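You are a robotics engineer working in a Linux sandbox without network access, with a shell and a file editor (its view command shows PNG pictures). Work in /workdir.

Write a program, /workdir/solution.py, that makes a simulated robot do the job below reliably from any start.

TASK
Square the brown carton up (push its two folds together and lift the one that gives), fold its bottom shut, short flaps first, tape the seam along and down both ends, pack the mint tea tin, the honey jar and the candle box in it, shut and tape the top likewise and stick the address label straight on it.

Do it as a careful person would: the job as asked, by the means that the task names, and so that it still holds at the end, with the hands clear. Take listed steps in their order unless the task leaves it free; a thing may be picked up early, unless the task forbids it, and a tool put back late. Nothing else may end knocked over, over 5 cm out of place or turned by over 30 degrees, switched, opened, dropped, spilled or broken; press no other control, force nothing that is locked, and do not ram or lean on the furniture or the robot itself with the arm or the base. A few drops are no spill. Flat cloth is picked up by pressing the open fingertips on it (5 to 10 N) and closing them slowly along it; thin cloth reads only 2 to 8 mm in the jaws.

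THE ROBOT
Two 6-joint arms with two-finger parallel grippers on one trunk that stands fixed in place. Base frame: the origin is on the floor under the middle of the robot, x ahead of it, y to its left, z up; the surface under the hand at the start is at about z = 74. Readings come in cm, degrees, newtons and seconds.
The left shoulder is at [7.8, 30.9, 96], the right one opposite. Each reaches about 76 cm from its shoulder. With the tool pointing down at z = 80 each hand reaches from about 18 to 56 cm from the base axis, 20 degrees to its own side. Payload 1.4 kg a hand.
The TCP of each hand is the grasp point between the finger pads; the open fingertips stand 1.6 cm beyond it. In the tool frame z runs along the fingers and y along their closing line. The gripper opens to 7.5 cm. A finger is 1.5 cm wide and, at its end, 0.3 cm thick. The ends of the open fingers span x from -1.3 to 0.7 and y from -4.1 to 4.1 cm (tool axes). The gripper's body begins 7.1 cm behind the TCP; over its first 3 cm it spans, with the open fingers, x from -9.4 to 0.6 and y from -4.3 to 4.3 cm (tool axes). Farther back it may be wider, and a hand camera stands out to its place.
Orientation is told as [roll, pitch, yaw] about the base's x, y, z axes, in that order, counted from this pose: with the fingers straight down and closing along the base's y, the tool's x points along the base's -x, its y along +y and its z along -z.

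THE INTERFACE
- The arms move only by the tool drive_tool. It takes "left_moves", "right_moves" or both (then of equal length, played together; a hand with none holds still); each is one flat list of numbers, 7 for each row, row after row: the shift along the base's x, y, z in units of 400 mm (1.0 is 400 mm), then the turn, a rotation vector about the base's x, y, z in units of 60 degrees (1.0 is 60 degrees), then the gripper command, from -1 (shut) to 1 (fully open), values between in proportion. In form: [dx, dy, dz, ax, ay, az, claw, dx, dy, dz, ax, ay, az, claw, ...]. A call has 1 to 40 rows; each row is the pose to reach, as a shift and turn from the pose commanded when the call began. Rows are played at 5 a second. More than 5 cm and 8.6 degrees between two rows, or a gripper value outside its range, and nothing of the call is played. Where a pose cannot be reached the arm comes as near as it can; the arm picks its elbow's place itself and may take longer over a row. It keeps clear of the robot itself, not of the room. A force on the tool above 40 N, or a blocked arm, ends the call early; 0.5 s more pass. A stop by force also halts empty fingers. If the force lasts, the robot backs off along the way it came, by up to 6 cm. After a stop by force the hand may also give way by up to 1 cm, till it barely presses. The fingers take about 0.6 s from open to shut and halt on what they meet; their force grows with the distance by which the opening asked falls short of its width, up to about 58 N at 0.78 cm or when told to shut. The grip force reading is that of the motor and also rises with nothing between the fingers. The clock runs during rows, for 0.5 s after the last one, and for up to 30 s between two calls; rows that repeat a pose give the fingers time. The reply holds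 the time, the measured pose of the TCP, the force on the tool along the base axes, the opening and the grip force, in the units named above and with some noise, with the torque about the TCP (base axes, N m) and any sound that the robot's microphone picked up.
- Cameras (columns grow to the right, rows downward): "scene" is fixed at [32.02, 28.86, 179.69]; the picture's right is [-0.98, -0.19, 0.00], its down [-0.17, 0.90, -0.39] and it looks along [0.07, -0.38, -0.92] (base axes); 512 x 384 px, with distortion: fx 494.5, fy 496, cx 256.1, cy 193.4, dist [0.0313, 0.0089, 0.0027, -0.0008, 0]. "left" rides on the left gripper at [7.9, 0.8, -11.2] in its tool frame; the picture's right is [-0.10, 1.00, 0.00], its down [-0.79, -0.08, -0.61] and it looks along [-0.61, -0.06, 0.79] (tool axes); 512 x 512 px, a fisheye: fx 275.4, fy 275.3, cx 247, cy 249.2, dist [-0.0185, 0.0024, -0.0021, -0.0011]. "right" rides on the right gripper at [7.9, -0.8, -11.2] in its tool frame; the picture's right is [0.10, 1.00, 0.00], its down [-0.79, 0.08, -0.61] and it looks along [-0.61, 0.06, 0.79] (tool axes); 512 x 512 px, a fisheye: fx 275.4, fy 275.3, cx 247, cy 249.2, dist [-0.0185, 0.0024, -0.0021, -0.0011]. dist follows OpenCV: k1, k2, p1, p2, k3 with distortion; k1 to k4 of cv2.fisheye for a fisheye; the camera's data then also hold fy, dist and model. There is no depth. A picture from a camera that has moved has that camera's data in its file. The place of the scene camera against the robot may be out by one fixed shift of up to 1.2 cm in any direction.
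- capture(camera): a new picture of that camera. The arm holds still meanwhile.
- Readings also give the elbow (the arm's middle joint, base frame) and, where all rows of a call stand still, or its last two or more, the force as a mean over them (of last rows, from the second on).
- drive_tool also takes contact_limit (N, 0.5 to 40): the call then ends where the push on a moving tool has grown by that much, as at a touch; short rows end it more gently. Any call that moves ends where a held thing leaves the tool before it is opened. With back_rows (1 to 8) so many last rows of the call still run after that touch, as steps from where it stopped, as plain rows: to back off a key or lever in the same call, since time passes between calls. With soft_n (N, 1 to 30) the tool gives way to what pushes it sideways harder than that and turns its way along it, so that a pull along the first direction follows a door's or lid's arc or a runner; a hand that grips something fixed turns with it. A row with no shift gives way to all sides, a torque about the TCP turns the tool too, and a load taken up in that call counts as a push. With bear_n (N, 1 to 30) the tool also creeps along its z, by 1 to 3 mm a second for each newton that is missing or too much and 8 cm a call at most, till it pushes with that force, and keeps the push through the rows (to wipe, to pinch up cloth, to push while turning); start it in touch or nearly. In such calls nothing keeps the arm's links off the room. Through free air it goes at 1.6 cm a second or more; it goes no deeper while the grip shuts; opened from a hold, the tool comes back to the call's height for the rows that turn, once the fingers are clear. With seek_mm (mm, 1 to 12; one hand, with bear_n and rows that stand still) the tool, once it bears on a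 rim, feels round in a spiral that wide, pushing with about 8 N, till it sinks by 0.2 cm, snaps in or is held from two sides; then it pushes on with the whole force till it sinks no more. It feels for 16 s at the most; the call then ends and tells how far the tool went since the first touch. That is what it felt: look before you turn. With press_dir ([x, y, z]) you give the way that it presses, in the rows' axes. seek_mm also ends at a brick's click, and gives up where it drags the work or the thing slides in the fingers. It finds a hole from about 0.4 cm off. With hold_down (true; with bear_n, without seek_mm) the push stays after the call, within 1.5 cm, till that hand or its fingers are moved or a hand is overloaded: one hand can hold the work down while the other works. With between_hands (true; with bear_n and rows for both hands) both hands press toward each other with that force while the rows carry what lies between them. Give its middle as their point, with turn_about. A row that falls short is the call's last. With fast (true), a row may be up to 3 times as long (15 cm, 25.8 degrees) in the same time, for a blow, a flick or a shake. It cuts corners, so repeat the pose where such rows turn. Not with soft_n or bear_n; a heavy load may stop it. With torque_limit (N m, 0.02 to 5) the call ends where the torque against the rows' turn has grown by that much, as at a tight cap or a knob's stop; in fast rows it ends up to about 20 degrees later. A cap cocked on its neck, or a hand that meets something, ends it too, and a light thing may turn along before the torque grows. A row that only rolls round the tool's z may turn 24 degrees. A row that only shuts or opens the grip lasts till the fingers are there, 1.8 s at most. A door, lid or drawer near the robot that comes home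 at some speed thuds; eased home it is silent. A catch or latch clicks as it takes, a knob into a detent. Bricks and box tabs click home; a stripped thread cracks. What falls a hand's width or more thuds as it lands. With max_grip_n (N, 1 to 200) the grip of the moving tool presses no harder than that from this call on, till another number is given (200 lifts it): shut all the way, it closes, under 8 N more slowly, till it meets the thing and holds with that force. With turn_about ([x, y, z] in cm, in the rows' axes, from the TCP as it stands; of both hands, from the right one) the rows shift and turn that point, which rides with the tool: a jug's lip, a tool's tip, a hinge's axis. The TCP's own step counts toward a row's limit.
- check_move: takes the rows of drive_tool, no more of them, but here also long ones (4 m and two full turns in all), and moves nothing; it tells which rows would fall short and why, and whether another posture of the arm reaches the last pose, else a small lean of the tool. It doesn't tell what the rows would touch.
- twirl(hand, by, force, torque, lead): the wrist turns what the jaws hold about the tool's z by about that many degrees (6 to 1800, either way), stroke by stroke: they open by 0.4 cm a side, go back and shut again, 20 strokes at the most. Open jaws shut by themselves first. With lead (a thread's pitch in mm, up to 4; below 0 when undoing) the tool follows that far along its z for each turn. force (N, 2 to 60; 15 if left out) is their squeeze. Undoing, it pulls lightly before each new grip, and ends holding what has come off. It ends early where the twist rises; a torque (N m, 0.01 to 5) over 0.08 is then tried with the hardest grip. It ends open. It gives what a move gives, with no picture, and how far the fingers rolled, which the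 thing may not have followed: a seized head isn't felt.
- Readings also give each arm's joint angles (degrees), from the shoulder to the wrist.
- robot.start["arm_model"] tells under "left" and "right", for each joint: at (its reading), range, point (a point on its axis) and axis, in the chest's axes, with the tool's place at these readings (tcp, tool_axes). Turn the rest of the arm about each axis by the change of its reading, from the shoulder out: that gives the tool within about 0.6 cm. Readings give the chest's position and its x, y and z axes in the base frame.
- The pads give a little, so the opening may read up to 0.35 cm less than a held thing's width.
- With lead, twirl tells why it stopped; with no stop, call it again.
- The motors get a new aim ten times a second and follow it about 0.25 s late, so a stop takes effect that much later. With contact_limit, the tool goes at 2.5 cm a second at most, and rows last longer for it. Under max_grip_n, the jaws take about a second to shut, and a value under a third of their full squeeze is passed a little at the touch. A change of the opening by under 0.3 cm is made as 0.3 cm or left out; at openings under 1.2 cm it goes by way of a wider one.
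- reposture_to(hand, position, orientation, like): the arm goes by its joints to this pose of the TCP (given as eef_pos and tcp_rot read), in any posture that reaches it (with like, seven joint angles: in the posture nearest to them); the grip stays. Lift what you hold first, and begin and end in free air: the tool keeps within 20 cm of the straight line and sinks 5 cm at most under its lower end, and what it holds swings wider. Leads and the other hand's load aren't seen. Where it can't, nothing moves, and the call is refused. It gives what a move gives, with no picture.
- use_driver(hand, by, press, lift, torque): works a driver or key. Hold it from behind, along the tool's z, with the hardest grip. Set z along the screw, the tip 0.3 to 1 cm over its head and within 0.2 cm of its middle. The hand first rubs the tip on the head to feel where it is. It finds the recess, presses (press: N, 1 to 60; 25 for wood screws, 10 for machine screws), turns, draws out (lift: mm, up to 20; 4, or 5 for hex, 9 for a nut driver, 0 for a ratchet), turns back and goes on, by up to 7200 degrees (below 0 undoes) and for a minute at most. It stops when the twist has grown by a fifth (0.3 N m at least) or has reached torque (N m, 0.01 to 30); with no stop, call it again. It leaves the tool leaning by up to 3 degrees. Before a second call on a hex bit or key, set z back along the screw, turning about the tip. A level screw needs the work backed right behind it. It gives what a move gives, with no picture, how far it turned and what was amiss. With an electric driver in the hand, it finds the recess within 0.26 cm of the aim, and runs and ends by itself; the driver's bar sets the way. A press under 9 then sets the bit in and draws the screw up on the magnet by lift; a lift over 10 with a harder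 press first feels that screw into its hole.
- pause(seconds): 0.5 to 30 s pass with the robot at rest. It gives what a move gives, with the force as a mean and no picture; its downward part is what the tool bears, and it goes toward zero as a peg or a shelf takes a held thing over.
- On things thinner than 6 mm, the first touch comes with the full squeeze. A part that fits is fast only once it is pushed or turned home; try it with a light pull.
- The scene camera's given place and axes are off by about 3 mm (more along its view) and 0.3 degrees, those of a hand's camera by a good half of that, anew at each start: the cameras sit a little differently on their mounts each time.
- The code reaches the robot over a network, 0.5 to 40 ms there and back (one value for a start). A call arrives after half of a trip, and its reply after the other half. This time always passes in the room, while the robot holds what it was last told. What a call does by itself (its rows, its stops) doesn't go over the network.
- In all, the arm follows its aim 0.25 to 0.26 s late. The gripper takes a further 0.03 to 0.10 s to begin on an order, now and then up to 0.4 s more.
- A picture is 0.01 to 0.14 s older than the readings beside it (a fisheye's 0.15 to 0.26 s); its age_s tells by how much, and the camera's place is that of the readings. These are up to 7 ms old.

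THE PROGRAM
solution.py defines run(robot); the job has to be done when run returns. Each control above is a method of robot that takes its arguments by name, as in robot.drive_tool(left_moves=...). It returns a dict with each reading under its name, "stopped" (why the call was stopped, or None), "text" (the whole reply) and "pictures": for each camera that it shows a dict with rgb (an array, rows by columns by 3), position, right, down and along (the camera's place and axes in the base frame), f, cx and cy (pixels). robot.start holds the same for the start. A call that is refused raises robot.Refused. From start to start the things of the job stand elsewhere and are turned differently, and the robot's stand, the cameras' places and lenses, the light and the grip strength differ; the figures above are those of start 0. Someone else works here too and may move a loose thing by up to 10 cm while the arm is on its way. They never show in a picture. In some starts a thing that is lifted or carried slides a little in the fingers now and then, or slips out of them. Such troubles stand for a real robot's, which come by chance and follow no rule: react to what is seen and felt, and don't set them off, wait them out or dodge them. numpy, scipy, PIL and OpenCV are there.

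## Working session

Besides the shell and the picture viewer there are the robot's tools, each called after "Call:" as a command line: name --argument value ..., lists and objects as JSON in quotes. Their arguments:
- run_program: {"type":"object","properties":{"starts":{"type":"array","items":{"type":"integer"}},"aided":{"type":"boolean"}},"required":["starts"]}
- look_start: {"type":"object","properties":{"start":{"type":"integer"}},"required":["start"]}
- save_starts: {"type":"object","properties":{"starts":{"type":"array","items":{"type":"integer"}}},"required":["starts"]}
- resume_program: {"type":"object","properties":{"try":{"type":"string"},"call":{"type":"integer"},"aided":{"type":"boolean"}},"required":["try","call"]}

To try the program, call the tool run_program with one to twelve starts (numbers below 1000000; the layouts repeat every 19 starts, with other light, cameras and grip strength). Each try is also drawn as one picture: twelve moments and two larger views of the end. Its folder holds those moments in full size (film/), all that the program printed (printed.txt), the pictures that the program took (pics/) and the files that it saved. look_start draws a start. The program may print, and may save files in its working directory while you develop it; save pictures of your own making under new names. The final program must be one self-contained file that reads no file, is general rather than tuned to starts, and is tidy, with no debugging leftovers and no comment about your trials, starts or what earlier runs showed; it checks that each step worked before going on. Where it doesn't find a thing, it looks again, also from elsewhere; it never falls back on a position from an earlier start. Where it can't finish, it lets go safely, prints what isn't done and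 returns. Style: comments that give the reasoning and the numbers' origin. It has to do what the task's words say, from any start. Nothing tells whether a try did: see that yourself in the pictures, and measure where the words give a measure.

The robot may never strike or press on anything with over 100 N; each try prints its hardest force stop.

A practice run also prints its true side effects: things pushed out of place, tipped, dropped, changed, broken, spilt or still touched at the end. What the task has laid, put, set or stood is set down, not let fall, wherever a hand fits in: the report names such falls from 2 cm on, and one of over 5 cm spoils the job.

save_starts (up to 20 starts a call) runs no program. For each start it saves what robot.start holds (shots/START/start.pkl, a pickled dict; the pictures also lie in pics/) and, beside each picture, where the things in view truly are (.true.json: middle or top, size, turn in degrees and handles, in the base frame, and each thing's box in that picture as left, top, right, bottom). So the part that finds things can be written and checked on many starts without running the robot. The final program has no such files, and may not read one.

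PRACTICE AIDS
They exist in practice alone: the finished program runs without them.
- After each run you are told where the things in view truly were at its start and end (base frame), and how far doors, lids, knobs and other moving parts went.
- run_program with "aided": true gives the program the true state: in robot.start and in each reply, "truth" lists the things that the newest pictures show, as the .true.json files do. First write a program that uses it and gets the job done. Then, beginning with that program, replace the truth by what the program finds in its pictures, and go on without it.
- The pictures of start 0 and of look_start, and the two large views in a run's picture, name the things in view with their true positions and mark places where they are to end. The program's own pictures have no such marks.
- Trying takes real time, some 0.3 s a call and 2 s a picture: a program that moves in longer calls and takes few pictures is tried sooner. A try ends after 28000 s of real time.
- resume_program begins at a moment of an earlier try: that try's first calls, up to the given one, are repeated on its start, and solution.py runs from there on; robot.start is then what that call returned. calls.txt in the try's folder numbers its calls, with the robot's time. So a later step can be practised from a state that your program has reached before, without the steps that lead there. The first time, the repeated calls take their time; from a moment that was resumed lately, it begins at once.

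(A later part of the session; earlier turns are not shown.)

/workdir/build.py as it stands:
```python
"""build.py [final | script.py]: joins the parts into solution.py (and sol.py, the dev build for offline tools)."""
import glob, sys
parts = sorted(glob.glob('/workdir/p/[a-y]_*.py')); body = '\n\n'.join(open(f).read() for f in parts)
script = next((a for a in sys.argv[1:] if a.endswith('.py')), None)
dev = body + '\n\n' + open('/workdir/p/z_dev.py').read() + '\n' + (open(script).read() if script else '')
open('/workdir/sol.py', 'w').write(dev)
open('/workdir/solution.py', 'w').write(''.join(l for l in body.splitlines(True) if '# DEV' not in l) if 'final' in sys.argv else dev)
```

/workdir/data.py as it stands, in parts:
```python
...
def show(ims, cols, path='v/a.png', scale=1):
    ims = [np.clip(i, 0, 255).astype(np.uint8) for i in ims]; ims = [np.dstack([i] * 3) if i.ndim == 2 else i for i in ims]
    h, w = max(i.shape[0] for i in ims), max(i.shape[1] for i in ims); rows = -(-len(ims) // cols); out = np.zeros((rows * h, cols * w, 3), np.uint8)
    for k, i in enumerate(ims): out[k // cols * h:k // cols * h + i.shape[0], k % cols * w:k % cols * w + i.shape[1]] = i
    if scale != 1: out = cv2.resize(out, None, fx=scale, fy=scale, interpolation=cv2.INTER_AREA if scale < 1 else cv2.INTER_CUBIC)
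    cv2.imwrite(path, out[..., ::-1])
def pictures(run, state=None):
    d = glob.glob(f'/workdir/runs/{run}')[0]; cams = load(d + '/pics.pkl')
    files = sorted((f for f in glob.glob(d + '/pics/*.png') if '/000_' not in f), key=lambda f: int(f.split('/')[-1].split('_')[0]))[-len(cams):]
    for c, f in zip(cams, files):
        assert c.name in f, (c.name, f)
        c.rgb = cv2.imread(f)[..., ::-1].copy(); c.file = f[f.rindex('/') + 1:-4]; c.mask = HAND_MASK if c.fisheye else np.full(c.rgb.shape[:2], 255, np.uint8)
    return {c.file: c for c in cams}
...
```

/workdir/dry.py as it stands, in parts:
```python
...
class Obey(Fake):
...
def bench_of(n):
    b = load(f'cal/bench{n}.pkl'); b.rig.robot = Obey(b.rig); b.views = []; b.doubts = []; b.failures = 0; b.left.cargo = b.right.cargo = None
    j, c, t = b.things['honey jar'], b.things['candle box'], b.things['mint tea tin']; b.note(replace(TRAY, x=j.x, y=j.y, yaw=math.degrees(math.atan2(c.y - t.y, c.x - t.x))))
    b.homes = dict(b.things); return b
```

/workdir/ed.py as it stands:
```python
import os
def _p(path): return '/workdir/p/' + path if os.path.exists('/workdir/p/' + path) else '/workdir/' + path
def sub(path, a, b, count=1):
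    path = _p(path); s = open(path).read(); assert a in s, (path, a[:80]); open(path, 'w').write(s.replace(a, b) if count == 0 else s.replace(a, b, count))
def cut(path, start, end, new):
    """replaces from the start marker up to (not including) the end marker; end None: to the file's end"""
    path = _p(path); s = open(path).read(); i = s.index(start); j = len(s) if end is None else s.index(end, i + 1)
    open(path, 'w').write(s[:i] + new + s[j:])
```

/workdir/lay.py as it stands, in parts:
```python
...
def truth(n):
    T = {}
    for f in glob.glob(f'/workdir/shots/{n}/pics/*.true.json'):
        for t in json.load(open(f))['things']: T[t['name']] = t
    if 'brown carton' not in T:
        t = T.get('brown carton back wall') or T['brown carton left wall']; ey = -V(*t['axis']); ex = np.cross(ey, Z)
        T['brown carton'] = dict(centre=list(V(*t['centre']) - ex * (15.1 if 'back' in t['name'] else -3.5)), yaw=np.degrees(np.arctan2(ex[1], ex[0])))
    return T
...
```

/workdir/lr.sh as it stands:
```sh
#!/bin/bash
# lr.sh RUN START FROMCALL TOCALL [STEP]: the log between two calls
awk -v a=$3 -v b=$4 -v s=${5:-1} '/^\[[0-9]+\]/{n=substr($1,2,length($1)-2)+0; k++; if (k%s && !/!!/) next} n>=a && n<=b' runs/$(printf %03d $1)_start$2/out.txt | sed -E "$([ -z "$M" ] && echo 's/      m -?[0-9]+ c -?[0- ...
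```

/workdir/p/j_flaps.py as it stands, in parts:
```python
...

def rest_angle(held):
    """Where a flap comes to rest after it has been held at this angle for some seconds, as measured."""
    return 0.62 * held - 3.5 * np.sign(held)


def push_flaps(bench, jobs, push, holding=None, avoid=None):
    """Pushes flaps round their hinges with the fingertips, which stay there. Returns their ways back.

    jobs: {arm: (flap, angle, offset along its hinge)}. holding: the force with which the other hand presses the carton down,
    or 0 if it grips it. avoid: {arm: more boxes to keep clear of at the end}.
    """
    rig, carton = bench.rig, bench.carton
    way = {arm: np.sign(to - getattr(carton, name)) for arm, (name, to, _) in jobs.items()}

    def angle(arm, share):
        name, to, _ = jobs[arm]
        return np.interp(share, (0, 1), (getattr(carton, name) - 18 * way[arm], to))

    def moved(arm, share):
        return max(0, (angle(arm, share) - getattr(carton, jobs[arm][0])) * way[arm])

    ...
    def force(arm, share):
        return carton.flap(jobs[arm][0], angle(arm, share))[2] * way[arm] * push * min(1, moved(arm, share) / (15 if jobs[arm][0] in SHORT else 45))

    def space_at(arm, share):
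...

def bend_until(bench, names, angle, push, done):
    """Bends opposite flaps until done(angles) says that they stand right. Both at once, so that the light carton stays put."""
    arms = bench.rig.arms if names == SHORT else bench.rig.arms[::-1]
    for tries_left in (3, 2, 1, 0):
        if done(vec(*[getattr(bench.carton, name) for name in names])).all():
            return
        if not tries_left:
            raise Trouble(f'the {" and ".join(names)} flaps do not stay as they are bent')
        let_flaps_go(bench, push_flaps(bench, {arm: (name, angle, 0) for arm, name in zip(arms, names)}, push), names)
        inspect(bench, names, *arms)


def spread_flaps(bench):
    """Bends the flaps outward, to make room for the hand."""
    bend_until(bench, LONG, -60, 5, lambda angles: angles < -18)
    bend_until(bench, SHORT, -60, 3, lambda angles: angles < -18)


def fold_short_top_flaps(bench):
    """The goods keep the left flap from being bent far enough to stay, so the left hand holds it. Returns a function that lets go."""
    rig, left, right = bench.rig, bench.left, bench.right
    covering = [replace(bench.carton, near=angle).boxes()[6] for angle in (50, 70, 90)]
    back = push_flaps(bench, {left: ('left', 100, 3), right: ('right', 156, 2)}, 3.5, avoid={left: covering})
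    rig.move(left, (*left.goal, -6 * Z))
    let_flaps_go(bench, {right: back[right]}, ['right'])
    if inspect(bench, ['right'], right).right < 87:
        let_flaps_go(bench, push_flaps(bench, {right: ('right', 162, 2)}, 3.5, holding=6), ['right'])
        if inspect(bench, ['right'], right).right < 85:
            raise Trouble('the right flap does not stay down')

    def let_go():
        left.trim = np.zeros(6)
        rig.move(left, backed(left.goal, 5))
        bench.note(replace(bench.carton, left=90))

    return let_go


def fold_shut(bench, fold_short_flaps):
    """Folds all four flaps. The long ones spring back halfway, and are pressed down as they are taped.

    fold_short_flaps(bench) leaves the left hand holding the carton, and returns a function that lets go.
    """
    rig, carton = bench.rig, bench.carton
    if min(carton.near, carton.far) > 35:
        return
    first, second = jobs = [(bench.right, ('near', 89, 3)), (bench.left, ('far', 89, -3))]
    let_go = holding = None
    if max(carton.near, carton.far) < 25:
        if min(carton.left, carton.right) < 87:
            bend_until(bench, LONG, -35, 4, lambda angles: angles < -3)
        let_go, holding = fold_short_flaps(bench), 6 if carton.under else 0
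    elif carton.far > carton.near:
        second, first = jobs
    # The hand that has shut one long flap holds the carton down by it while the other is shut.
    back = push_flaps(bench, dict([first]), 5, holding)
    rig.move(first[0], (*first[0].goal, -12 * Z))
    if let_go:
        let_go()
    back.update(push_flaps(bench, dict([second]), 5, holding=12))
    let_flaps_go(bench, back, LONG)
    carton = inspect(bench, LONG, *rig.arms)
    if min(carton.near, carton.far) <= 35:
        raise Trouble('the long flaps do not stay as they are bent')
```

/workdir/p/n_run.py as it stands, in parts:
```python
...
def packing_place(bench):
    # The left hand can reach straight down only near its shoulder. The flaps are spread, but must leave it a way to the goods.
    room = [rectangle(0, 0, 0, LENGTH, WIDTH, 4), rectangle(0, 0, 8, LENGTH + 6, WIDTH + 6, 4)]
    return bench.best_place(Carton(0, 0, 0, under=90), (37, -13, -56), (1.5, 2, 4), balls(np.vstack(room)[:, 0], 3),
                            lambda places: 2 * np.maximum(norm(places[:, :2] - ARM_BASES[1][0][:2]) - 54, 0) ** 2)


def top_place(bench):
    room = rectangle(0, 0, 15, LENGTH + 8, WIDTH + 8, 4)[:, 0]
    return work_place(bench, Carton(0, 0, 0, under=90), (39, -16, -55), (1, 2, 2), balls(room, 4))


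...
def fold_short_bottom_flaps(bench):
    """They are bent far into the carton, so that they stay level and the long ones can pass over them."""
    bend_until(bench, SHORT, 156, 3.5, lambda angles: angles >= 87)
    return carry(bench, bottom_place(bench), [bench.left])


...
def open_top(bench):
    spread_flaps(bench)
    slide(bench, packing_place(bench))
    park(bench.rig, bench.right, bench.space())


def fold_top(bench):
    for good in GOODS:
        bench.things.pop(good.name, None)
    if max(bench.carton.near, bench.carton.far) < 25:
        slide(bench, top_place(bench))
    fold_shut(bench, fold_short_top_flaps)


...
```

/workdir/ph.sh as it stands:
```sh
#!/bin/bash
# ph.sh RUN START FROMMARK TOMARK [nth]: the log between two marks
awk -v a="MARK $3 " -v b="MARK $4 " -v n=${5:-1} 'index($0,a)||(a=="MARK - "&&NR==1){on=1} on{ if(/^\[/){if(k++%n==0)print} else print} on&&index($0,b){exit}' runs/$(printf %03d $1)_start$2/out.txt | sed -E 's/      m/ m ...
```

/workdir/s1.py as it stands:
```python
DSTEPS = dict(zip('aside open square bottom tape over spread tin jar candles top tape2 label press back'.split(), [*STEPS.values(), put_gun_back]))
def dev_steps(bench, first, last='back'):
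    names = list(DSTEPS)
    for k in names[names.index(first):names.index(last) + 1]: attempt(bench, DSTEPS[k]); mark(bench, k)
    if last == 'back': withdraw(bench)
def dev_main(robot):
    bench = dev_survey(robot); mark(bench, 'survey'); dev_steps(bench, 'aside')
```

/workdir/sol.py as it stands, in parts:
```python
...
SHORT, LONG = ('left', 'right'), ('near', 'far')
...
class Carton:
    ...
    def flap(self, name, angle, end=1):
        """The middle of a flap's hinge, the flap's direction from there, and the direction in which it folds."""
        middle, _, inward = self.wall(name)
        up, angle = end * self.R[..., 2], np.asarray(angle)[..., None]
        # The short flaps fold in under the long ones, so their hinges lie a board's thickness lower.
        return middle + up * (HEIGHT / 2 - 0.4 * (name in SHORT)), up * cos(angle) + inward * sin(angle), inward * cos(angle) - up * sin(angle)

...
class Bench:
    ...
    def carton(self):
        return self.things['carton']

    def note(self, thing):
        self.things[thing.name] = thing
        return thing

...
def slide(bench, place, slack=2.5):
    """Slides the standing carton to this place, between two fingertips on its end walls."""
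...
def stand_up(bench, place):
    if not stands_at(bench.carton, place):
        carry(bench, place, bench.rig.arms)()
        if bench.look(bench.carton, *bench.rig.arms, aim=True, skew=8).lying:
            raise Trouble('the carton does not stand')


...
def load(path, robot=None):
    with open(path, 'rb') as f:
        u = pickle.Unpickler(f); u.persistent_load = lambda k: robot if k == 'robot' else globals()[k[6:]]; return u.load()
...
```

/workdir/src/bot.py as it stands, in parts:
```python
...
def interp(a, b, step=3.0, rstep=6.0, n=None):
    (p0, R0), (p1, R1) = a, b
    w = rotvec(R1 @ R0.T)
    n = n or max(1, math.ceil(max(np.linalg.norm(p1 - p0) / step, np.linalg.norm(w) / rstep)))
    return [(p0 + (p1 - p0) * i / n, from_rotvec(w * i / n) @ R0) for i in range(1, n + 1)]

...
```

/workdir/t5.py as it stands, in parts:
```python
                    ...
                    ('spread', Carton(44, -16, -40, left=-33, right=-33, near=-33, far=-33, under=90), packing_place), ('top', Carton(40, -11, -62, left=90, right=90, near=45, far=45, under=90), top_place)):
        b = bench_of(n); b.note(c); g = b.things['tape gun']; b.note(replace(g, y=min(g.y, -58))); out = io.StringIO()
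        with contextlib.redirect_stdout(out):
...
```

```bash
cd /workdir && W=170 ./ph.sh 109 4 over spread | grep -v LOOK | sed -n 4,21p | sed 's/[fB]b=[0-9]* //g'; W=170 ./ph.sh 109 6 over spread | grep -v LOOK | sed -n 32,52p | sed 's/[fB][bt]=-*[0-9]* //g'
```

```text
  tips right cost 3 [[0.05, 0.17, -0.98], [-0.14, -0.1, -0.98]]
  tips left cost 1 [[0.51, -0.39, -0.77], [0.51, -0.39, -0.77]]
[875] r 30.0 -22.4 91.7 e -0.1 -0.1 0 | 41.5 -14.3 y-59
[877] l 37.9 -14.9 91.2 e -0.4 -0.2 -0.2 | 41.5 -14.3 y-59
[879] l 37.9 -14.9 91.2 e 0 -0.1 -0.1 | 41.5 -14.3 y-59
[881] r 30.1 -22.0 89.3 e -0.3 -0.2 0 | l 39.2 -15.9 89.3 e 0.1 0.2 -0.2 | 41.5 -14.3 y-59
[883] r 29.6 -22.4 89.5 e 0.4 0.1 0.1 | l 39.7 -15.6 89.5 e 0.2 -0.1 0.2 | 41.5 -14.3 y-59
[885] r 28.9 -22.7 89.7 e 0.4 0.1 0.1 | l 40.3 -15.2 89.7 e 0 0.1 0 | 41.3 -14.4 y-59
[887] r 28.3 -23.1 89.7 e 0.4 0.1 0 | l 41.0 -14.9 89.7 e -0.3 -0.1 -0.1 | Bt=-3 ft=-2 41.2 -14.5 y-59
[889] r 27.7 -23.4 89.7 e 0.3 0 0 | l 41.6 -14.5 89.7 e -0.6 -0.4 -0.1 | Bt=-7 ft=-5 41.1 -14.7 y-60
[891] r 27.1 -23.8 89.6 e 0.5 0.1 0.1 | l 42.2 -14.2 89.6 e -0.6 -0.4 0 | Bt=-11 ft=-10 41.1 -14.6 y-60
[893] r 26.5 -24.1 89.4 e 0.9 0.3 0.2 | l 42.8 -13.8 89.4 e -0.8 -0.5 0.1 | Bt=-12 ft=-13 41.1 -14.7 y-60
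[895] r 26.0 -24.4 89.1 e 1.0 0.5 0 | l 43.3 -13.5 89.1 e -0.5 -0.3 0 | Bt=-17 ft=-24 41.1 -14.7 y-60
[897] r 25.4 -24.7 88.7 e 0.3 0.1 -0.3 | l 43.9 -13.2 88.7 e 0 0.1 -0.4 | Bt=-35 ft=-39 41.1 -14.7 y-60
[899] r 24.9 -25.0 88.3 e -0.4 -0.2 -0.2 | l 44.4 -12.9 88.3 e 0.1 0.1 -0.5 | Bt=-49 ft=-48 41.1 -14.7 y-60
[901] r 24.5 -25.3 87.8 e -2.0 -0.7 0.2 | l 44.8 -12.6 87.8 e 0.1 0.2 -0.2 | ft=-53 Bt=-62 41.1 -14.6 y-60
[903] r 24.1 -25.5 87.3 e -3.2 -1.3 0.6 | l 45.2 -12.4 87.3 e 2.4 2.2 0.3 | ft=-39 Bt=-26 43.7 -12.6 78.9 y-59 t80
  !! RETRY the right hand is held up ['open_top', 'spread_flaps', 'bend_until', 'push_flaps', 'follow']
  tips left cost 1 [[0.17, 0, -0.98], [-0.14, 0.1, -0.98]]
  tips right cost 1 [[0.0, 0, -1.0], [0.0, 0, -1.0]]
[1019] l 31.3 -5.7 91.3 e -0.4 0.1 -0.5 | 42.7 -9.1 y-57
[1021] r 41.0 -20.7 91.4 e 0.1 0.3 -0.1 | 42.7 -9.1 y-57
[1023] l 31.3 -5.7 91.4 e -0.3 0.2 -0.5 | 42.7 -9.1 y-57
[1025] l 31.3 -5.7 91.4 e -0.2 0.3 -0.4 | 42.7 -9.1 y-57
[1027] l 31.3 -5.7 91.4 e -0.1 0.3 -0.4 | 42.7 -9.1 y-57
[1029] r 41.0 -20.7 91.4 e 0 0.1 -0.1 | 42.7 -9.1 y-57
[1031] l 31.7 -5.7 88.9 e 0.6 -0.4 1.0 | r 41.0 -20.7 88.9 e -0.1 0 0.1 | 42.7 -9.1 y-57
[1033] l 31.3 -5.2 89.1 e 0.2 -0.2 0.1 | r 41.3 -21.3 89.1 e 0.2 -0.1 0.1 | 42.7 -9.1 y-57
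[1035] l 30.9 -4.6 89.3 e 0.1 -0.2 0.1 | r 41.7 -21.9 89.3 e 0.1 0 0.1 | 42.7 -9.0 y-57
[1037] l 30.5 -4.0 89.3 e 0.1 -0.3 0 | r 42.2 -22.4 89.3 e -0.1 -0.1 0 | rt=-4 lt=-4 42.6 -9.0 y-58
[1039] l 30.1 -3.4 89.3 e 0 -0.2 0 | r 42.6 -23.0 89.3 e -0.1 0 -0.1 | rt=-8 lt=-10 42.6 -9.0 y-57
[1041] l 29.7 -2.9 89.2 e 0 -0.1 0 | r 43.0 -23.6 89.2 e -0.3 0.3 0 | rt=-13 lt=-14 42.5 -8.8 y-57
[1043] l 29.3 -2.3 89.0 e 0.3 -0.5 0 | r 43.3 -24.2 89.0 e -0.2 0.2 0 | rt=-21 lt=-17 42.5 -8.8 y-57
[1045] l 29.0 -1.8 88.7 e 0.3 -0.6 0.1 | r 43.7 -24.7 88.7 e -0.2 0.2 -0.1 | rt=-29 lt=-22 42.5 -8.8 y-57
[1047] l 28.6 -1.2 88.3 e 0 -0.1 -0.1 | r 44.1 -25.2 88.3 e -0.2 0.1 -0.1 | lt=-35 rt=-37 42.5 -8.8 y-57
[1049] l 28.3 -0.8 87.9 e 0.1 -0.1 -0.1 | r 44.4 -25.7 87.9 e -0.3 0.3 0 | lt=-41 rt=-42 42.5 -8.8 y-57
[1051] l 28.0 -0.4 87.4 e 0 -0.1 -0.1 | r 44.7 -26.1 87.4 e -0.2 0.2 0 | lt=-49 rt=-50 42.5 -8.8 y-57
[1053] l 27.7 0 86.9 e 0.1 -0.2 0 | r 45.0 -26.5 86.9 e 0.2 -0.1 0.1 | lt=-55 rt=-57 42.6 -8.8 y-57
[1055] l 27.6 0.1 86.7 e -0.1 0.2 0.1 | r 45.0 -26.6 86.7 e 0.2 -0.2 -0.1 | lt=-59 rt=-61 42.6 -8.8 y-57
```

```bash
cd /workdir && cat > e1.py <<'EOF'
from ed import *
sub('j_flaps.py', '''def rest_angle(held):''', '''# The force near a flap's edge after 0, 15, 30 and 45 degrees of bend. A long crease that is new is stiff until it breaks.
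SHORT_CREASE, LONG_CREASE, NEW_CREASE = (0, 3.5, 3.5, 3.5), (0, 1.7, 3.3, 5), (0, 5.5, 3.5, 3.5)


def rest_angle(held):''')
sub('j_flaps.py', 'def push_flaps(bench, jobs, push, holding', 'def push_flaps(bench, jobs, holding')
sub('j_flaps.py', '''        return carton.flap(jobs[arm][0], angle(arm, share))[2] * way[arm] * push * min(1, moved(arm, share) / (15 if jobs[arm][0] in SHORT else 45))
''', '''        name = jobs[arm][0]
        crease = SHORT_CREASE if name in SHORT else NEW_CREASE if carton.under and abs(getattr(carton, name)) < 6 else LONG_CREASE
        return carton.flap(name, angle(arm, share))[2] * way[arm] * np.interp(moved(arm, share), (0, 15, 30, 45), crease)
''')
sub('j_flaps.py', 'def bend_until(bench, names, angle, push, done)', 'def bend_until(bench, names, angle, done)')
sub('j_flaps.py', 'in zip(arms, names)}, push), names)', 'in zip(arms, names)}), names)')
sub('j_flaps.py', '''    bend_until(bench, LONG, -60, 5, lambda angles: angles < -18)
    bend_until(bench, SHORT, -60, 3, lambda angles: angles < -18)
''', '''    for names in LONG, SHORT:
        bend_until(bench, names, -58, lambda angles: angles < -18)
''')
sub('j_flaps.py', "156, 2)}, 3.5, avoid", "156, 2)}, avoid")
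sub('j_flaps.py', "162, 2)}, 3.5, holding", "162, 2)}, holding")
sub('j_flaps.py', "LONG, -35, 4, lambda", "LONG, -35, lambda")
sub('j_flaps.py', "dict([first]), 5, holding", "dict([first]), holding")
sub('j_flaps.py', "dict([second]), 5, holding", "dict([second]), holding")
sub('n_run.py', "SHORT, 156, 3.5, lambda", "SHORT, 156, lambda")
sub('n_run.py', '''    spread_flaps(bench)
    slide(bench, packing_place(bench))
''', '''    spread_flaps(bench)
    stand_up(bench, packing_place(bench))
''')
sub('n_run.py', '''    if max(bench.carton.near, bench.carton.far) < 25:
        slide(bench, top_place(bench))
''', '')
EOF
python3 e1.py; awk '/^\[1290\]|^\[1291\]/{on=1} on{print} /^\[1440\]|^\[1441\]/{exit}' runs/109_start6/out.txt | awk '/^\[/{if(k++%2)next} {print}' | grep -v LOOK | sed -E 's/ F -?[0-9]+ -?[0-9]+ -?[0-9]+//g; s/[lrfB]b=[0-9]+ //g; s/th=8[789] //; s/ t90//; s/ 79.0 y/ y/; s/-0\.0/0/g; s/ 0\.0/ 0/g' | cut -c1-150 | head -50
```

```text
[1291] l 37.6 -8.1 87.6 e 0 0.1 -0.1 | r 43.3 -18.9 84.3 e -0.1 -0.1 0 | rt=89 lt=48 ft=-26 Bt=-27 45.2 -11.2 y-55
[1295] l 38.0 -8.6 86.9 e -0.2 0 -0.2 | r 43.3 -18.9 83.0 e -0.6 0.5 0 | rt=101 lt=60 ft=-26 Bt=-27 45.2 -11.2 y-55
[1299] l 38.3 -9.0 86.0 e 0 -0.2 0.2 | r 43.4 -19.1 81.6 e 0 0 -0.1 | rt=115 lt=65 ft=-26 Bt=-27 45.6 -11.8 y-56
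[1303] l 38.5 -9.3 85.1 e 0.2 -0.1 0.2 | r 43.8 -19.5 80.4 e 0.2 -0.1 0 | rt=127 lt=76 ft=-26 45.6 -11.8 y-56
[1307] l 38.7 -9.5 84.1 e 0.2 -0.1 0.2 | r 44.3 -20.2 79.3 e 0 0 0 | rt=137 lt=88 ft=-26 45.6 -11.8 y-56
[1311] l 38.7 -9.5 83.1 e 0 -0.2 0.1 | r 44.9 -21.1 78.4 e 0 0 0.1 | rt=149 lt=100 ft=-26 45.6 -11.8 y-56
[1315] l 38.7 -9.5 82.8 e 0.1 0 -0.2 | rt=155 lt=106 ft=-26 45.6 -11.8 y-56
[1320] r 43.8 -20.0 87.8 e 0.3 0.1 0 | lt=106 rt=94 ft=-26 Bt=-27 45.6 -11.8 y-56
  FLAPS right 94 (0.85) | true lt=106 ft=-26 Bt=-27 rt=94 45.6 -11.8 y-56
  tips right cost 2 [[0.46, 0.2, -0.87], [0.46, 0.2, -0.87]]
[1326] r 30.2 -26.0 90.9 e 0 0 -0.1 | lt=106 Bt=-27 ft=-26 rt=94 45.6 -11.8 y-56
[1330] r 32.0 -25.1 89.0 e 0.2 -0.1 0.1 | l 38.7 -9.5 82.8 e 0.1 0 -0.2 | lt=106 Bt=-27 ft=-26 rt=94 45.6 -11.8 y-56
[1334] r 33.2 -24.2 89.3 e -0.3 -0.1 -0.3 | l 38.7 -9.5 82.8 e 0 -0.1 -0.2 | lt=106 Bt=-20 ft=-26 rt=94 45.6 -11.8 y-56
[1338] r 34.3 -23.5 89.7 e 0.6 0 0.4 | l 38.7 -9.5 82.8 e -0.5 -0.3 -0.2 | lt=106 Bt=-16 ft=-26 rt=94 46.4 -9.9 y-48
[1342] r 35.5 -22.7 89.7 e 0.4 0.2 0.2 | l 38.7 -9.5 82.8 e -1.3 -0.8 -0.2 | lt=106 Bt=-12 ft=-26 rt=94 46.5 -8.8 y-45
[1346] r 36.6 -21.9 89.4 e -0.1 0 -0.1 | l 38.7 -9.5 82.8 e -1.9 -1.2 -0.2 | lt=106 Bt=-8 ft=-26 rt=94 46.5 -8.4 y-43
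[1350] r 37.6 -21.2 88.8 e -0.4 -0.2 -0.4 | l 38.7 -9.5 82.8 e -1.9 -1.3 -0.2 | lt=106 Bt=-10 ft=-26 rt=94 46.6 -7.4 y-39
[1354] r 38.5 -20.6 87.9 e -0.3 -0.1 -0.3 | l 38.7 -9.5 82.8 e -1.7 -1.1 -0.2 | Bt=-14 lt=106 ft=-26 rt=94 46.6 -5.9 y-33
[1358] r 39.2 -20.1 86.7 e -0.3 -0.2 -0.2 | l 38.7 -9.5 82.8 e -1.4 -0.9 -0.2 | Bt=-14 lt=106 ft=-26 rt=94 46.6 -5.4 y-31
[1362] r 39.7 -19.8 85.4 e -0.5 -0.1 -0.5 | l 38.7 -9.5 82.8 e -0.8 -0.5 -0.3 | Bt=-14 lt=106 ft=-26 rt=94 46.6 -5.0 y-30
[1366] r 39.8 -19.7 84.3 e -0.4 0 -0.1 | l 38.7 -9.5 82.8 e -0.3 0 -0.4 | lt=106 Bt=-12 ft=-26 rt=94 46.6 -5.0 y-30
[1370] l 36.9 -6.8 86.6 e -0.3 -0.3 0.1 | lt=63 Bt=-18 ft=-26 rt=94 46.6 -5.0 y-30
  tips left cost 2 [[05, -0.64, -0.77], [05, -0.64, -0.77]]
[1374] l 47.7 -5.1 90.6 e 0 0.1 -0.1 | Bt=-18 ft=-26 rt=94 lt=63 46.6 -5.0 y-30
[1378] l 47.0 -7.1 89.0 e 0 -0.1 0.3 | r 39.8 -19.7 84.3 e -1.2 -0.4 -1.5 | Bt=-18 ft=-29 lt=63 rt=94 46.6 -5.0 y-30
[1382] l 45.8 -7.9 89.3 e -0.3 0 -0.5 | r 39.8 -19.7 84.3 e -1.2 -0.4 -1.5 | Bt=-18 ft=-29 lt=63 rt=94 46.6 -5.0 y-30
[1386] l 44.7 -8.7 89.7 e -0.5 -0.3 0.4 | r 39.8 -19.7 84.3 e -1.2 -0.3 -1.5 | Bt=-18 ft=-29 lt=63 rt=94 46.6 -5.0 y-30
[1390] l 43.5 -9.5 89.7 e -0.7 -0.1 -0.1 | r 39.8 -19.7 84.3 e -1.1 -0.3 -1.4 | Bt=-17 ft=-29 lt=63 rt=94 46.6 -5.0 y-30
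[1394] l 42.4 -10.2 89.4 e -0.5 0.1 -0.5 | r 39.8 -19.7 84.3 e -1.0 -0.1 -1.4 | Bt=-16 lt=63 ft=-29 rt=94 46.6 -5.0 y-30
[1398] l 41.4 -10.9 88.8 e 0.2 0.2 -0.2 | r 39.8 -19.7 84.3 e -1.0 -0.2 -1.4 | Bt=-16 lt=63 ft=-29 rt=94 46.6 -5.0 y-30
[1402] l 40.5 -11.5 87.9 e 0.3 0.2 -0.3 | r 39.8 -19.7 84.3 e -1.0 -0.2 -1.4 | Bt=-16 lt=63 ft=-29 rt=94 46.6 -5.0 y-30
[1406] l 39.8 -12.0 86.7 e 0.5 0.3 -0.3 | r 39.8 -19.7 84.3 e -1.0 -0.2 -1.4 | Bt=-16 lt=63 ft=-29 rt=94 46.6 -5.0 y-30
[1410] l 39.3 -12.3 85.4 e 0.4 0.3 -0.1 | r 39.8 -19.7 84.3 e -1.0 -0.2 -1.4 | Bt=-16 lt=63 ft=-29 rt=94 46.6 -5.0 y-30
[1414] l 39.1 -12.4 84.3 e 0.9 0 0.1 | r 39.8 -19.7 84.3 e -1.0 -0.2 -1.4 | Bt=-16 lt=67 rt=94 ft=-29 46.6 -5.0 y-30
[1419] r 36.3 -21.8 91.4 e 0.2 0.1 0.2 | Bt=-20 lt=63 ft=-29 rt=94 46.6 -4.5 y-27
[1423] l 43.1 -3.0 96.9 e 0 0.2 0.1 | Bt=-20 ft=-29 lt=63 rt=94 46.6 -4.5 y-27
  FLAPS near -20 (0.51) | true ft=-29 Bt=-20 lt=63 rt=94 46.6 -4.5 y-27
  FLAPS far -30 (0.43) | true ft=-29 Bt=-20 lt=63 rt=94 46.6 -4.5 y-27
  !! RETRY the long flaps do not stay as they are bent ['fold_top', 'fold_shut']
[1430] l 28.4 45.5 103.6 e -0.3 0 0.1 | Bt=-20 lt=63 rt=94 ft=-29 46.6 -4.5 y-27
[1434] l 44.8 2.0 97.3 e 0.1 -0.3 -0.2 | ft=-29 lt=63 rt=94 Bt=-20 46.6 -4.5 y-27
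  FLAPS near -20 (0.60) | true Bt=-20 ft=-29 lt=63 rt=94 46.6 -4.5 y-27
  FLAPS far -30 (0.50) | true Bt=-20 ft=-29 lt=63 rt=94 46.6 -4.5 y-27
  FLAPS left 62 (0.64) | true Bt=-20 ft=-29 lt=63 rt=94 46.6 -4.5 y-27
  FLAPS right 93 (0.81) | true Bt=-20 ft=-29 lt=63 rt=94 46.6 -4.5 y-27
  place carton 39.0 -15.5 -55.4 cost 6.9
      m 60 c 3.4      m 54 c 8.5      m 28 c 6.5      m 11 c 9.0  hand pair left [ 1.5 35.5  0.9  3.5  0.1] 3
      m 45 c 8.9      m 32 c 9.0      m 35 c 8.9      m 40 c 9.0  hand pair right [-0.2  0.2 -0.4  3.5  0.3] 0
      m 60 c 3.4      m 54 c 8.5      m 28 c 6.5      m 12 c 9.0  hand pair left [ 1.2 36.1  0.3  3.5  0. ] 3
      m 46 c 9.0      m 34 c 9.0      m 35 c 9.0      m 40 c 9.0  hand pair right [-0.1 -1.  -0.8  3.5  0. ] 0
```

```bash
cd /workdir && cat > e1.py <<'EOF'
from ed import *
sub('j_flaps.py', '''    first, second = jobs = [(bench.right, ('near', 89, 3)), (bench.left, ('far', 89, -3))]
''', '''    # Each is pushed close to the hand that holds the carton, or it swings round that hand.
    offset = -2 if carton.under else 2
    first, second = jobs = [(bench.right, ('near', 89, offset)), (bench.left, ('far', 89, offset - 4))]
''')
sub('j_flaps.py', "('left', 100, 3)", "('left', 100, 4.5)")
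sub('j_flaps.py', "(*left.goal, -6 * Z)", "(*left.goal, -HOLD * Z)")
sub('j_flaps.py', "162, 2)}, holding=6)", "162, 2)}, HOLD)")
sub('j_flaps.py', "fold_short_flaps(bench), 6 if", "fold_short_flaps(bench), HOLD if")
sub('j_flaps.py', "-12 * Z", "-HOLD * Z")
sub('j_flaps.py', "holding=12", "HOLD")
sub('j_flaps.py', '''(0, 5.5, 3.5, 3.5)
''', '''(0, 5.5, 3.5, 3.5)
HOLD = 12              # pressed down this hard, the carton stays put under those forces: the table's friction is 0.4
''')
EOF
python3 e1.py; python3 build.py s1.py; cat > t6.py <<'EOF'
from dry import *
import re
sol.View = lambda *a: None; sol.flaps_text = lambda: ''; sol.flap_angle = lambda v, c, n, a, b: (getattr(c, n), 1); Obey.pause = lambda s, **k: None
for n in [int(a) for a in sys.argv[1:]]:
    s = ''
    for name, c, pl, f in (('bot', dict(near=-12, far=-12), bottom_place, fold_bottom), ('top', dict(left=-33, right=-33, near=-33, far=-33), packing_place, fold_top)):
        b = bench_of(n); g = b.things['tape gun']; b.note(replace(g, y=min(g.y, -58))); out = io.StringIO()
        with contextlib.redirect_stdout(out):
            b.note(replace(pl(b), **c))
            try: f(b)
            except Trouble as e: print('  tips !!', e)
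        L = [l for l in out.getvalue().splitlines() if 'tips' in l][2:]
        s += f'   {name} ' + ' '.join(re.sub(r' \[\[.*|  tips|cost ', '', l) for l in L)
    print(n, s, flush=True)
EOF
python3 t6.py 0 1 2 3 4 5 6 7 8 > /tmp/a.txt 2>&1 & python3 t6.py 9 10 11 12 13 14 15 16 17 18; wait; cat /tmp/a.txt
```

```text
9    bot  left 66  right 51  right 1  left 17   top  left 9  right 29  right 33  left 3
10    bot  left 64  right 51  right 1  left 2   top  left 9  right 24  right 22  left 3
11    bot  left 104  right 48  right 1  left 2   top  left 9  right 25  right 35  left 3
12    bot  left 56  right 22  right 1  left 2   top  left 9  right 18  right 7  left 3
13    bot  left 57  right 48  right 1  left 2   top  left 9  right 26  right 27  left 5
14    bot  left 58  right 48  right 1  left 2   top  left 9  right 17  right 5  left 4
15    bot  left 50  right 47  right 1  left 2   top  left 7  right 19  right 15  left 2
16    bot  left 48  right 45  right 1  left 2   top  left 9  right 20  right 22  left 3
17    bot  left 58  right 51  right 1  left 2   top  left 9  right 26  right 21  left 3
18    bot  left 85  right 52  right 2  left 2   top  left 10  right 27  right 22  left 3
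0    bot  left 51  right 48  right 1  left 2   top  left 10  right 18  right 13  left 2
1    bot  left 57  right 41  right 1  left 3   top  left 9  right 21  right 17  left 2
2    bot  left 62  right 55  right 1  left 4   top  left 9  right 27  right 27  left 3
3    bot  left 57  right 47  right 1  left 2   top  left 9  right 21  right 10  left 5
4    bot  left 60  right 51  right 1  left 2   top  left 10  right 11  right 8  left 3
5    bot  left 66  right 55  right 1  left 2   top  left 9  right 25  right 15  left 3
6    bot  left 52  right 26  right 1  left 1   top  left 9  right 17  right 14  left 3
7    bot  left 62  right 44  right 1  left 2   top  left 7  right 26  right 19  left 2
8    bot  left 66  right 45  right 1  left 2   top  left 9  right 22  right 7  left 2
```

```bash
cd /workdir && sed -i 's/offset = -2 if carton.under else 2/offset = -0.5 if carton.under else 2/' p/j_flaps.py && python3 build.py s1.py; sed -i "s/(('bot', dict(near=-12, far=-12), bottom_place, fold_bottom), ('top'/(('top'/; s/packing_place, fold_top)):/packing_place, fold_top),):/" t6.py; python3 t6.py 0 2 7 > /tmp/a.txt 2>&1 & python3 t6.py 9 11 18; wait; cat /tmp/a.txt; sed -n 1,95p p/l_pack.py
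```

```text
9    top  left 9  right 29  right 12  left 3
11    top  left 9  right 25  right 14  left 4
18    top  left 10  right 27  right 9  left 3
0    top  left 10  right 18  right 4  left 3
2    top  left 9  right 26  right 10  left 3
7    top  left 8  right 24  right 4  left 3
# ---------------------------------------------------------------- packing

GOODS = (TIN, JAR, CANDLES)
TRAY_FLOOR, CARTON_FLOOR = 0.6, 0.75      # above the table
# For each good: its size, the turn after which it looks the same, and the ranges of u and v for its middle in the carton.
# The right end stays free, so that the flap there can be bent in far enough to stay down.
PACKING = {TIN.name: ((5, 5, 6.8), 90, (-7.6, -7), (2.8, 4)), JAR.name: ((5, 5, 6.4), 1, (-7.5, -5.5), (-4, -2.8)),
           CANDLES.name: ((9, 4.6, 5), 180, (-0.3, 1.8), (-4, 4))}


def plan_packing(bench, arm, good):
    """The grip, in the good's frame, and the tool's pose and the good's place as it is set down in the carton."""
    size, period, u_range, v_range = PACKING[good.name]
    size, carton = vec(*size), bench.carton
    gap, space = size[1] + 1, bench.space(good.name).beside(bench.rig.other(arm))
    shell = grid([-1, 0, 1], [-1, 0, 1], [0.3, 0.65, 1]) * size * (0.5, 0.5, 1) * ((0.8, 0.8, 1) if period == 1 else 1)

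    def poses(x):
        """x: the grip's turn, lean, depth and offset; the good's turn in the carton, its two tilts and its place."""
        turn, lean, depth, offset, final, tilt_u, tilt_v, u, v = x.T
        G = rz(np.round(turn / period) * period) @ ry(lean) @ DOWN
        g = point_of(offset, 0, size[2] - depth) - G @ TIP
        final = np.round(final / min(period, 90)) * min(period, 90)
        R = carton.R @ rx(tilt_u) @ ry(tilt_v) @ rz(final)
        foot = carton.at() + point_of(u, v, 0) @ carton.R.T
        foot[:, 2] = TABLE + CARTON_FLOOR - (grid([-1, 1], [-1, 1], [0]) * size / 2 @ R.transpose(0, 2, 1))[..., 2].min(1)
        return (g, G), (foot, R), final

    def cost(x):
        (g, G), (foot, R), _ = poses(x)
        points = foot[:, None] + shell @ R.transpose(0, 2, 1)
        total = (x[:, 1] / 50) ** 2 + 2 * (2.2 - x[:, 2]) + (x[:, 3] / 2) ** 2 + (x[:, 5] ** 2 + x[:, 6] ** 2) / 100
        total += 9 * np.maximum(((points - carton.at()) @ carton.R[:, 0]).max(1) - 4, 0) ** 2
        take, leave = (good.at(0, 0, TRAY_FLOOR) + g @ good.R.T, good.R @ G), (foot + apply(R, g), R @ G)
        total += sum(strain(arm.solve(*pose)[1]) for pose in (take, raised(take, 7), leave, raised(leave, 4))) / 2
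        best = np.argsort(total)[:300]
        total[best] += 9 * np.maximum(1.2 - box_distance(points[best], space.things).min(1), 0) ** 2 - 999
        for pose, wider in (leave, 0), (raised(leave, 3), 0), (take, 1), (raised(take, 7.5), 1):
            total = posture_cost(arm, *pose, gap + wider, space, total, room=1.5, keep=200)
        return total + 999

    slack = (size[0] - 5) / 2
    x, least = search(cost, (-180, -45, 1.3, -slack, -180, -15, -15, u_range[0], v_range[0]),
                      (180, 45, 2.2, slack, 180, 15, 15, u_range[1], v_range[1]), 8000, 6)
    cost(x[None]); print('  pack', good.name, arm.name, x, '%.0f' % least)  # DEV
    if least > 100:
        raise Trouble(f'the {arm.name} hand cannot set the {good.name} into the carton')
    (g, G), (foot, R), final = poses(x[None])
    place = replace(good, x=foot[0, 0], y=foot[0, 1], yaw=carton.yaw + final[0], z=TABLE + CARTON_FLOOR - TRAY_FLOOR)
    return (g[0] + TRAY_FLOOR * Z, G[0]), (foot[0] + R[0] @ g[0], R[0] @ G[0]), place


def way_out(bench, arm, pose, up, gap, name):
    """Poses from a set-down to above the flaps. The higher the hand is, the more it may swing. up: of the good, in the tool frame."""
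    stages, space = [], bench.space(name).beside(bench.rig.other(arm))
    for height in range(3, 19, 3):
        swing = RANDOM.random((400, 1)) * ((height - 3) / 15) ** 0.7
        rotations = turned(RANDOM.normal(0, 30, (400, 3)) * swing) @ pose[1]
        positions = pose[0] + Z * height + RANDOM.normal(0, (4, 4, 0), (400, 3)) * swing
        stages.append((positions, rotations, 10 * (1 - (rotations @ up)[:, 2]), space))
    return thread(arm, stages, gap, 6, 200)[0]


def packed(bench, name):
    u, v, _ = (bench.things[name].at() - bench.carton.at()) @ bench.carton.R
    return abs(u) < LENGTH / 2 and abs(v) < WIDTH / 2


def pack(bench, name):
    if packed(bench, name):
        return
    rig, arm = bench.rig, bench.left
    size = vec(*PACKING[name][0])
    gap, plan = size[1] + 1, []

    def grip(good):
        plan[:] = plan_packing(bench, arm, good)
        return plan[0]

    filling = grid([-1, 1], [-1, 1], [0, 0.5, 1]) * (size - 2) * (0.5, 0.5, 1) + (1 + TRAY_FLOOR) * Z
    pick_up(bench, arm, name, grip, (gap + 1, size[1] - 0.05), 20, balls(filling, 1.15), (2, filling.mean(0)))
    (_, G), leave, place = plan
    way = way_out(bench, arm, leave, G[2], gap, name)
    travel(rig, arm, way[-1], bench.space(name), upright=G[2])
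    rig.settle(arm)
    rig.move(arm, *way[::-1], step=1.2)
    rig.settle(arm)
    rig.move(arm, leave, step=0.5, hold=2)
    arm.let_go()
    bench.note(place)
    rig.jaws(arm, gap)
    rig.move(arm, *way, step=1.5, hold=2)
    bench.look(place, arm, least=0.2)
    if not packed(bench, name):
        raise Trouble(f'the {name} is not in the carton')
```

```bash
cd /workdir && W=200 ./lr.sh 109 2 756 782 | cut -c1-210; echo; ./lr.sh 109 7 133 156 | cut -c1-210; cat runs/109_start2/printed.txt | tail -5; ls runs/109_start2
```

```text
[756] r 38.6 -64.2 77.9 e -0.1 -0.1 -0.2 | rb=94 th=88 33.6 -27.2 86.4 y-48 t90
[758] r 38.6 -64.2 77.9 e -0.2 0.1 -0.4 | rb=94 th=88 33.6 -27.2 86.4 y-48 t90
[760] r 38.6 -64.2 77.9 e -0.1 0.2 -0.4 | rb=94 th=88 33.6 -27.2 86.4 y-48 t90
[762] r 38.6 -64.2 74.9 e 0.1 -0.1 0.5 | rb=94 th=88 33.6 -27.2 86.4 y-48 t90
[764] r 38.6 -64.2 74.9 e 0.1 -0.0 0.4 gap 2.17 | rb=94 th=88 33.6 -27.2 86.4 y-48 t90
[766] r 38.6 -64.2 80.9 e 0.4 -0.2 0.5 gap 2.2 | rb=94 th=88 33.6 -27.2 86.4 y-48 t90
[768] r 48.8 -56.4 95.8 e 0.0 0.0 -0.0 | rb=94 lb=95 th=88 33.6 -27.2 86.4 y-48 t90 !! stopped in row 9 (right hand): the held thing left the tool; the commanded pose is now the measured one stopped i
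  !! RETRY stopped in row 9 (right hand): the held thing left the tool; the commanded pose is now the measured one ['tape_seam', 'travel', 'play', 'drive', 'drive']
[770] l 27.8 45.8 103.8 e -0.3 -0.0 -0.3 | rb=94 lb=95 th=88 33.6 -27.2 86.4 y-48 t90
[772] r 27.9 -44.8 103.5 e -0.1 0.0 0.4 | rb=94 lb=95 th=88 33.6 -27.2 86.4 y-48 t90
[774] l 41.6 -6.9 103.0 e 0.2 -0.1 -0.2 | lb=95 rb=94 th=88 33.6 -27.2 86.4 y-48 t90
[777] r 32.6 -25.8 105.3 e 0.2 -0.0 0.1 | lb=95 rb=94 th=88 33.6 -27.2 86.4 y-48 t90
  LOOK carton 39.3 -22.1 -47.7 skew 88 moved -0.1 0.1 0.4 score 0.47 err 0.1 0.3 0.0 0.3
  FLAPS near 68 (0.35) | true lb=95 rb=94 th=88 33.6 -27.2 86.4 y-48 t90
  FLAPS far 81 (0.37) | true lb=95 rb=94 th=88 33.6 -27.2 86.4 y-48 t90
  FLAPS left 86 (0.24) | true lb=95 rb=94 th=88 33.6 -27.2 86.4 y-48 t90
  FLAPS right 82 (0.21) | true lb=95 rb=94 th=88 33.6 -27.2 86.4 y-48 t90
[781] l 27.8 45.8 103.8 e 0.4 -0.2 -0.3 | lb=95 rb=94 th=88 33.6 -27.2 86.4 y-48 t90
  !! RETRY the right arm cannot reach [ 49. -57.  84.] ['tape_seam', 'take_gun', 'pick_up', 'approach', 'bring', 'travel']

[133] r 27.7 -62.7 78.1 e -0.1 0.1 -0.2 | th=2 29.7 -19.0 74.2 y-93 t0
[135] r 27.7 -62.7 75.1 e 0.0 -0.1 0.4 | th=2 29.7 -19.0 74.2 y-93 t0
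[137] r 27.7 -62.7 75.1 e 0.1 -0.2 0.4 gap 2.18 | th=2 29.7 -19.0 74.2 y-93 t0
[139] r 27.7 -62.7 81.1 e 0.3 -0.1 0.2 gap 2.18 | th=2 29.7 -19.0 74.2 y-93 t0
[141] r 35.7 -68.9 80.6 e 0.0 0.0 -0.0 | th=2 29.7 -19.0 74.2 y-93 t0 !! stopped in row 4 (right hand): the held thing left the tool; the commanded pose is now the measured one sto
  !! RETRY stopped in row 4 (right hand): the held thing left the tool; the commanded pose is now the measured one ['<lambda>', 'lay_gun_aside', 'set_down', 'travel', 'play', 'driv
[143] r 35.0 -69.2 84.5 e 0.4 -0.2 0.1 | th=2 29.7 -19.0 74.2 y-93 t0
[145] l 27.3 44.6 103.2 e 0.5 0.1 0.2 | th=2 29.7 -19.0 74.2 y-93 t0
[147] r 27.8 -44.2 102.8 e -0.2 0.1 0.0 | th=2 29.7 -19.0 74.2 y-93 t0
  place carton 36.9 -32.2 -85.7 cost 4.1
  place tape gun 40.4 -66.5 27.6 cost 0.1
[149] r 35.7 -68.9 82.6 e 0.1 -0.2 -0.6 | th=2 29.7 -19.0 74.2 y-93 t0
  LOOK tape gun 34.2 -68.1 4.9  moved -5.5 -2.3 -13.0 score 0.81 err 0.3 -0.3 0.0 -0.1
[153] r 29.6 -70.2 82.6 e -0.3 -0.4 0.0 | th=2 29.7 -19.0 74.2 y-93 t0
  LOOK tape gun 34.4 -67.8 5.7  moved 0.3 0.3 0.8 score 0.86 err 0.6 -0.0 0.0 0.7
EXC
wall 1024 cpu 50
calls.txt
film
film.png
out.txt
pics
pics.pkl
printed.txt
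solution.py
state_aside.pkl
state_bottom.pkl
state_open.pkl
state_square.pkl
state_survey.pkl
```

```bash
cd /workdir && python3 -c "
from data import *
P = pictures('109_start2'); k = [n for n in P if 'scene' in n][-1]; c = P[k]; print(k, c.truth['red tape gun'])
show([c.rgb], 1, scale=1.3)"; grep -a "held thing" runs/*/out.txt | grep -v RETRY | cut -c1-90 | head
```

```text
834_scene {'name': 'red tape gun', 'centre': [51.2, -63.6, 77.5], 'size': [30.7, 12.5, 5.8], 'yaw': 75.0, 'tilt': 5, 'foot_top_z': [73.2, 81.7], 'handles': [[50.6, -73.1, 78.2]]}
runs/064_start18/out.txt:   !! stopped in row 2 (right hand): the held thing left the tool
runs/064_start18/out.txt:bot.Stopped: stopped in row 2 (right hand): the held thing left t
runs/089_start12/out.txt:[90] r 36.4 -50.1 81.2 e 0.0 -0.0 -0.0 F 0 -0 0 | th=2 !! stopped
runs/089_start12/out.txt:<run_path>.Stopped: stopped in row 2 (right hand): the held thing
runs/094_start12/out.txt:[549] l 34.9 21.4 86.2 e -0.0 0.0 -0.0 F 1 -0 -0 gap 1.73 | lt=-3
runs/109_start2/out.txt:[768] r 48.8 -56.4 95.8 e 0.0 0.0 -0.0 F -0 -1 -1 | rb=94 lb=95 th
runs/109_start7/out.txt:[141] r 35.7 -68.9 80.6 e 0.0 0.0 -0.0 F -1 0 1 | th=2 29.7 -19.0 
```

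View /workdir/v/a.png

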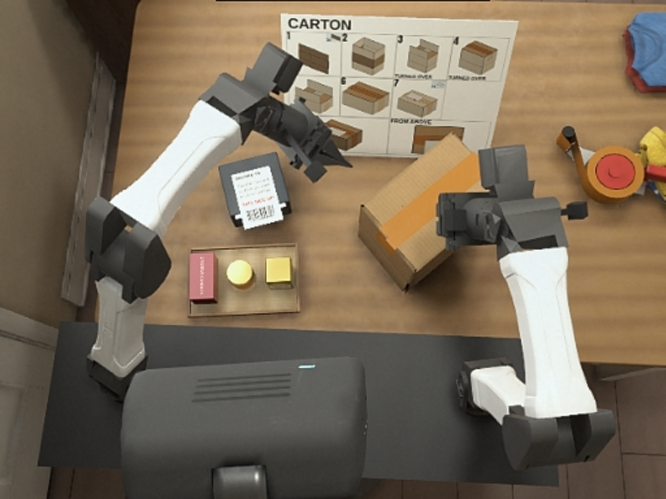

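```bash
cd /workdir && ./lr.sh 94 12 541 556 | cut -c1-120; python3 -c "
from data import *
for r in ('094_start12', '089_start12'):
    try:
        cams = load(f'runs/{r}/pics.pkl'); print(r, cams[-1].n, [(k, cams[-1].truth[k]['centre'], cams[-1].truth[k].get('tilt')) for k in ('mint tea tin', 'honey jar', 'candle box')])
    except Exception as e: print(e)
"; grep -a "held thing" runs/*/calls.txt | cut -c1-150 | head -20
```

```text
[542] l 34.5 21.7 87.1 e -0.0 0.2 -0.1 | lt=-33 rt=-36 Bt=-33 ft=-11 th=87 45.6 -13.1 79.0 y-76 t90
  LOOK honey jar 34.5 21.6 -5.4  moved 0.0 -0.1 -5.4 score 0.67 err 0.1 -0.2 0.0 0.0
[545] l 34.5 21.6 82.6 e -0.4 0.2 -0.1 | lt=-33 rt=-36 Bt=-33 ft=-11 th=87 45.6 -13.1 79.0 y-76 t90
[546] l 34.5 21.6 82.6 e -0.0 0.1 -0.1 | lt=-33 rt=-36 Bt=-33 ft=-11 th=87 45.6 -13.1 79.0 y-76 t90
[547] l 34.5 21.6 79.6 e 0.2 -0.2 0.0 | lt=-33 rt=-36 Bt=-33 th=87 45.6 -13.1 79.0 y-76 t90
[548] l 34.5 21.6 79.6 e 0.0 -0.2 -0.1 gap 4.72 | lt=-33 rt=-36 Bt=-33 th=87 45.6 -13.1 79.0 y-76 t90
[549] l 34.9 21.4 86.2 e -0.0 0.0 -0.0 gap 1.73 | lt=-33 rt=-36 Bt=-33 ft=-11 th=87 45.6 -13.1 79.0 y-76 t90 !! stopped 
  !! RETRY stopped in row 4 (left hand): the held thing left the tool; the commanded pose is now the measured one ['<lam
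[550] l 34.1 23.0 89.7 e 0.6 -0.2 0.5 | lt=-33 rt=-36 Bt=-33 th=87 45.6 -13.1 79.0 y-76 t90
[551] r 27.5 -44.4 103.3 e -0.0 0.1 -0.1 | lt=-33 rt=-36 Bt=-33 th=87 45.6 -13.1 79.0 y-76 t90
[552] l 34.5 21.6 83.6 e 0.1 0.1 -0.0 | lt=-33 rt=-36 Bt=-33 ft=-11 th=87 45.6 -13.1 79.0 y-76 t90
[553] l 34.5 21.6 83.6 e 0.2 -0.1 -0.0 | lt=-33 rt=-36 Bt=-33 ft=-11 th=87 45.6 -13.1 79.0 y-76 t90
[554] l 34.5 21.6 83.6 e -0.2 0.0 -0.4 | lt=-33 rt=-36 Bt=-33 ft=-11 th=87 45.6 -13.1 79.0 y-76 t90
[555] l 34.5 21.6 83.6 e -0.2 -0.0 -0.4 | lt=-33 rt=-36 Bt=-33 ft=-11 th=87 45.6 -13.1 79.0 y-76 t90
[556] l 34.5 21.6 79.6 e -0.1 -0.1 1.3 | lt=-33 rt=-36 Bt=-33 ft=-11 th=87 45.6 -13.1 79.0 y-76 t90
094_start12 851 [('mint tea tin', [38.8, -7.5, 78.1], 0), ('honey jar', [33.0, -10.0, 77.9], 0), ('candle box', [36.4, -21.0, 76.8], 0)]
089_start12 82 [('mint tea tin', [32.3, 28.3, 78.0], 0), ('honey jar', [34.3, 21.2, 77.8], 0), ('candle box', [36.2, 14.1, 77.1], 0)]
```

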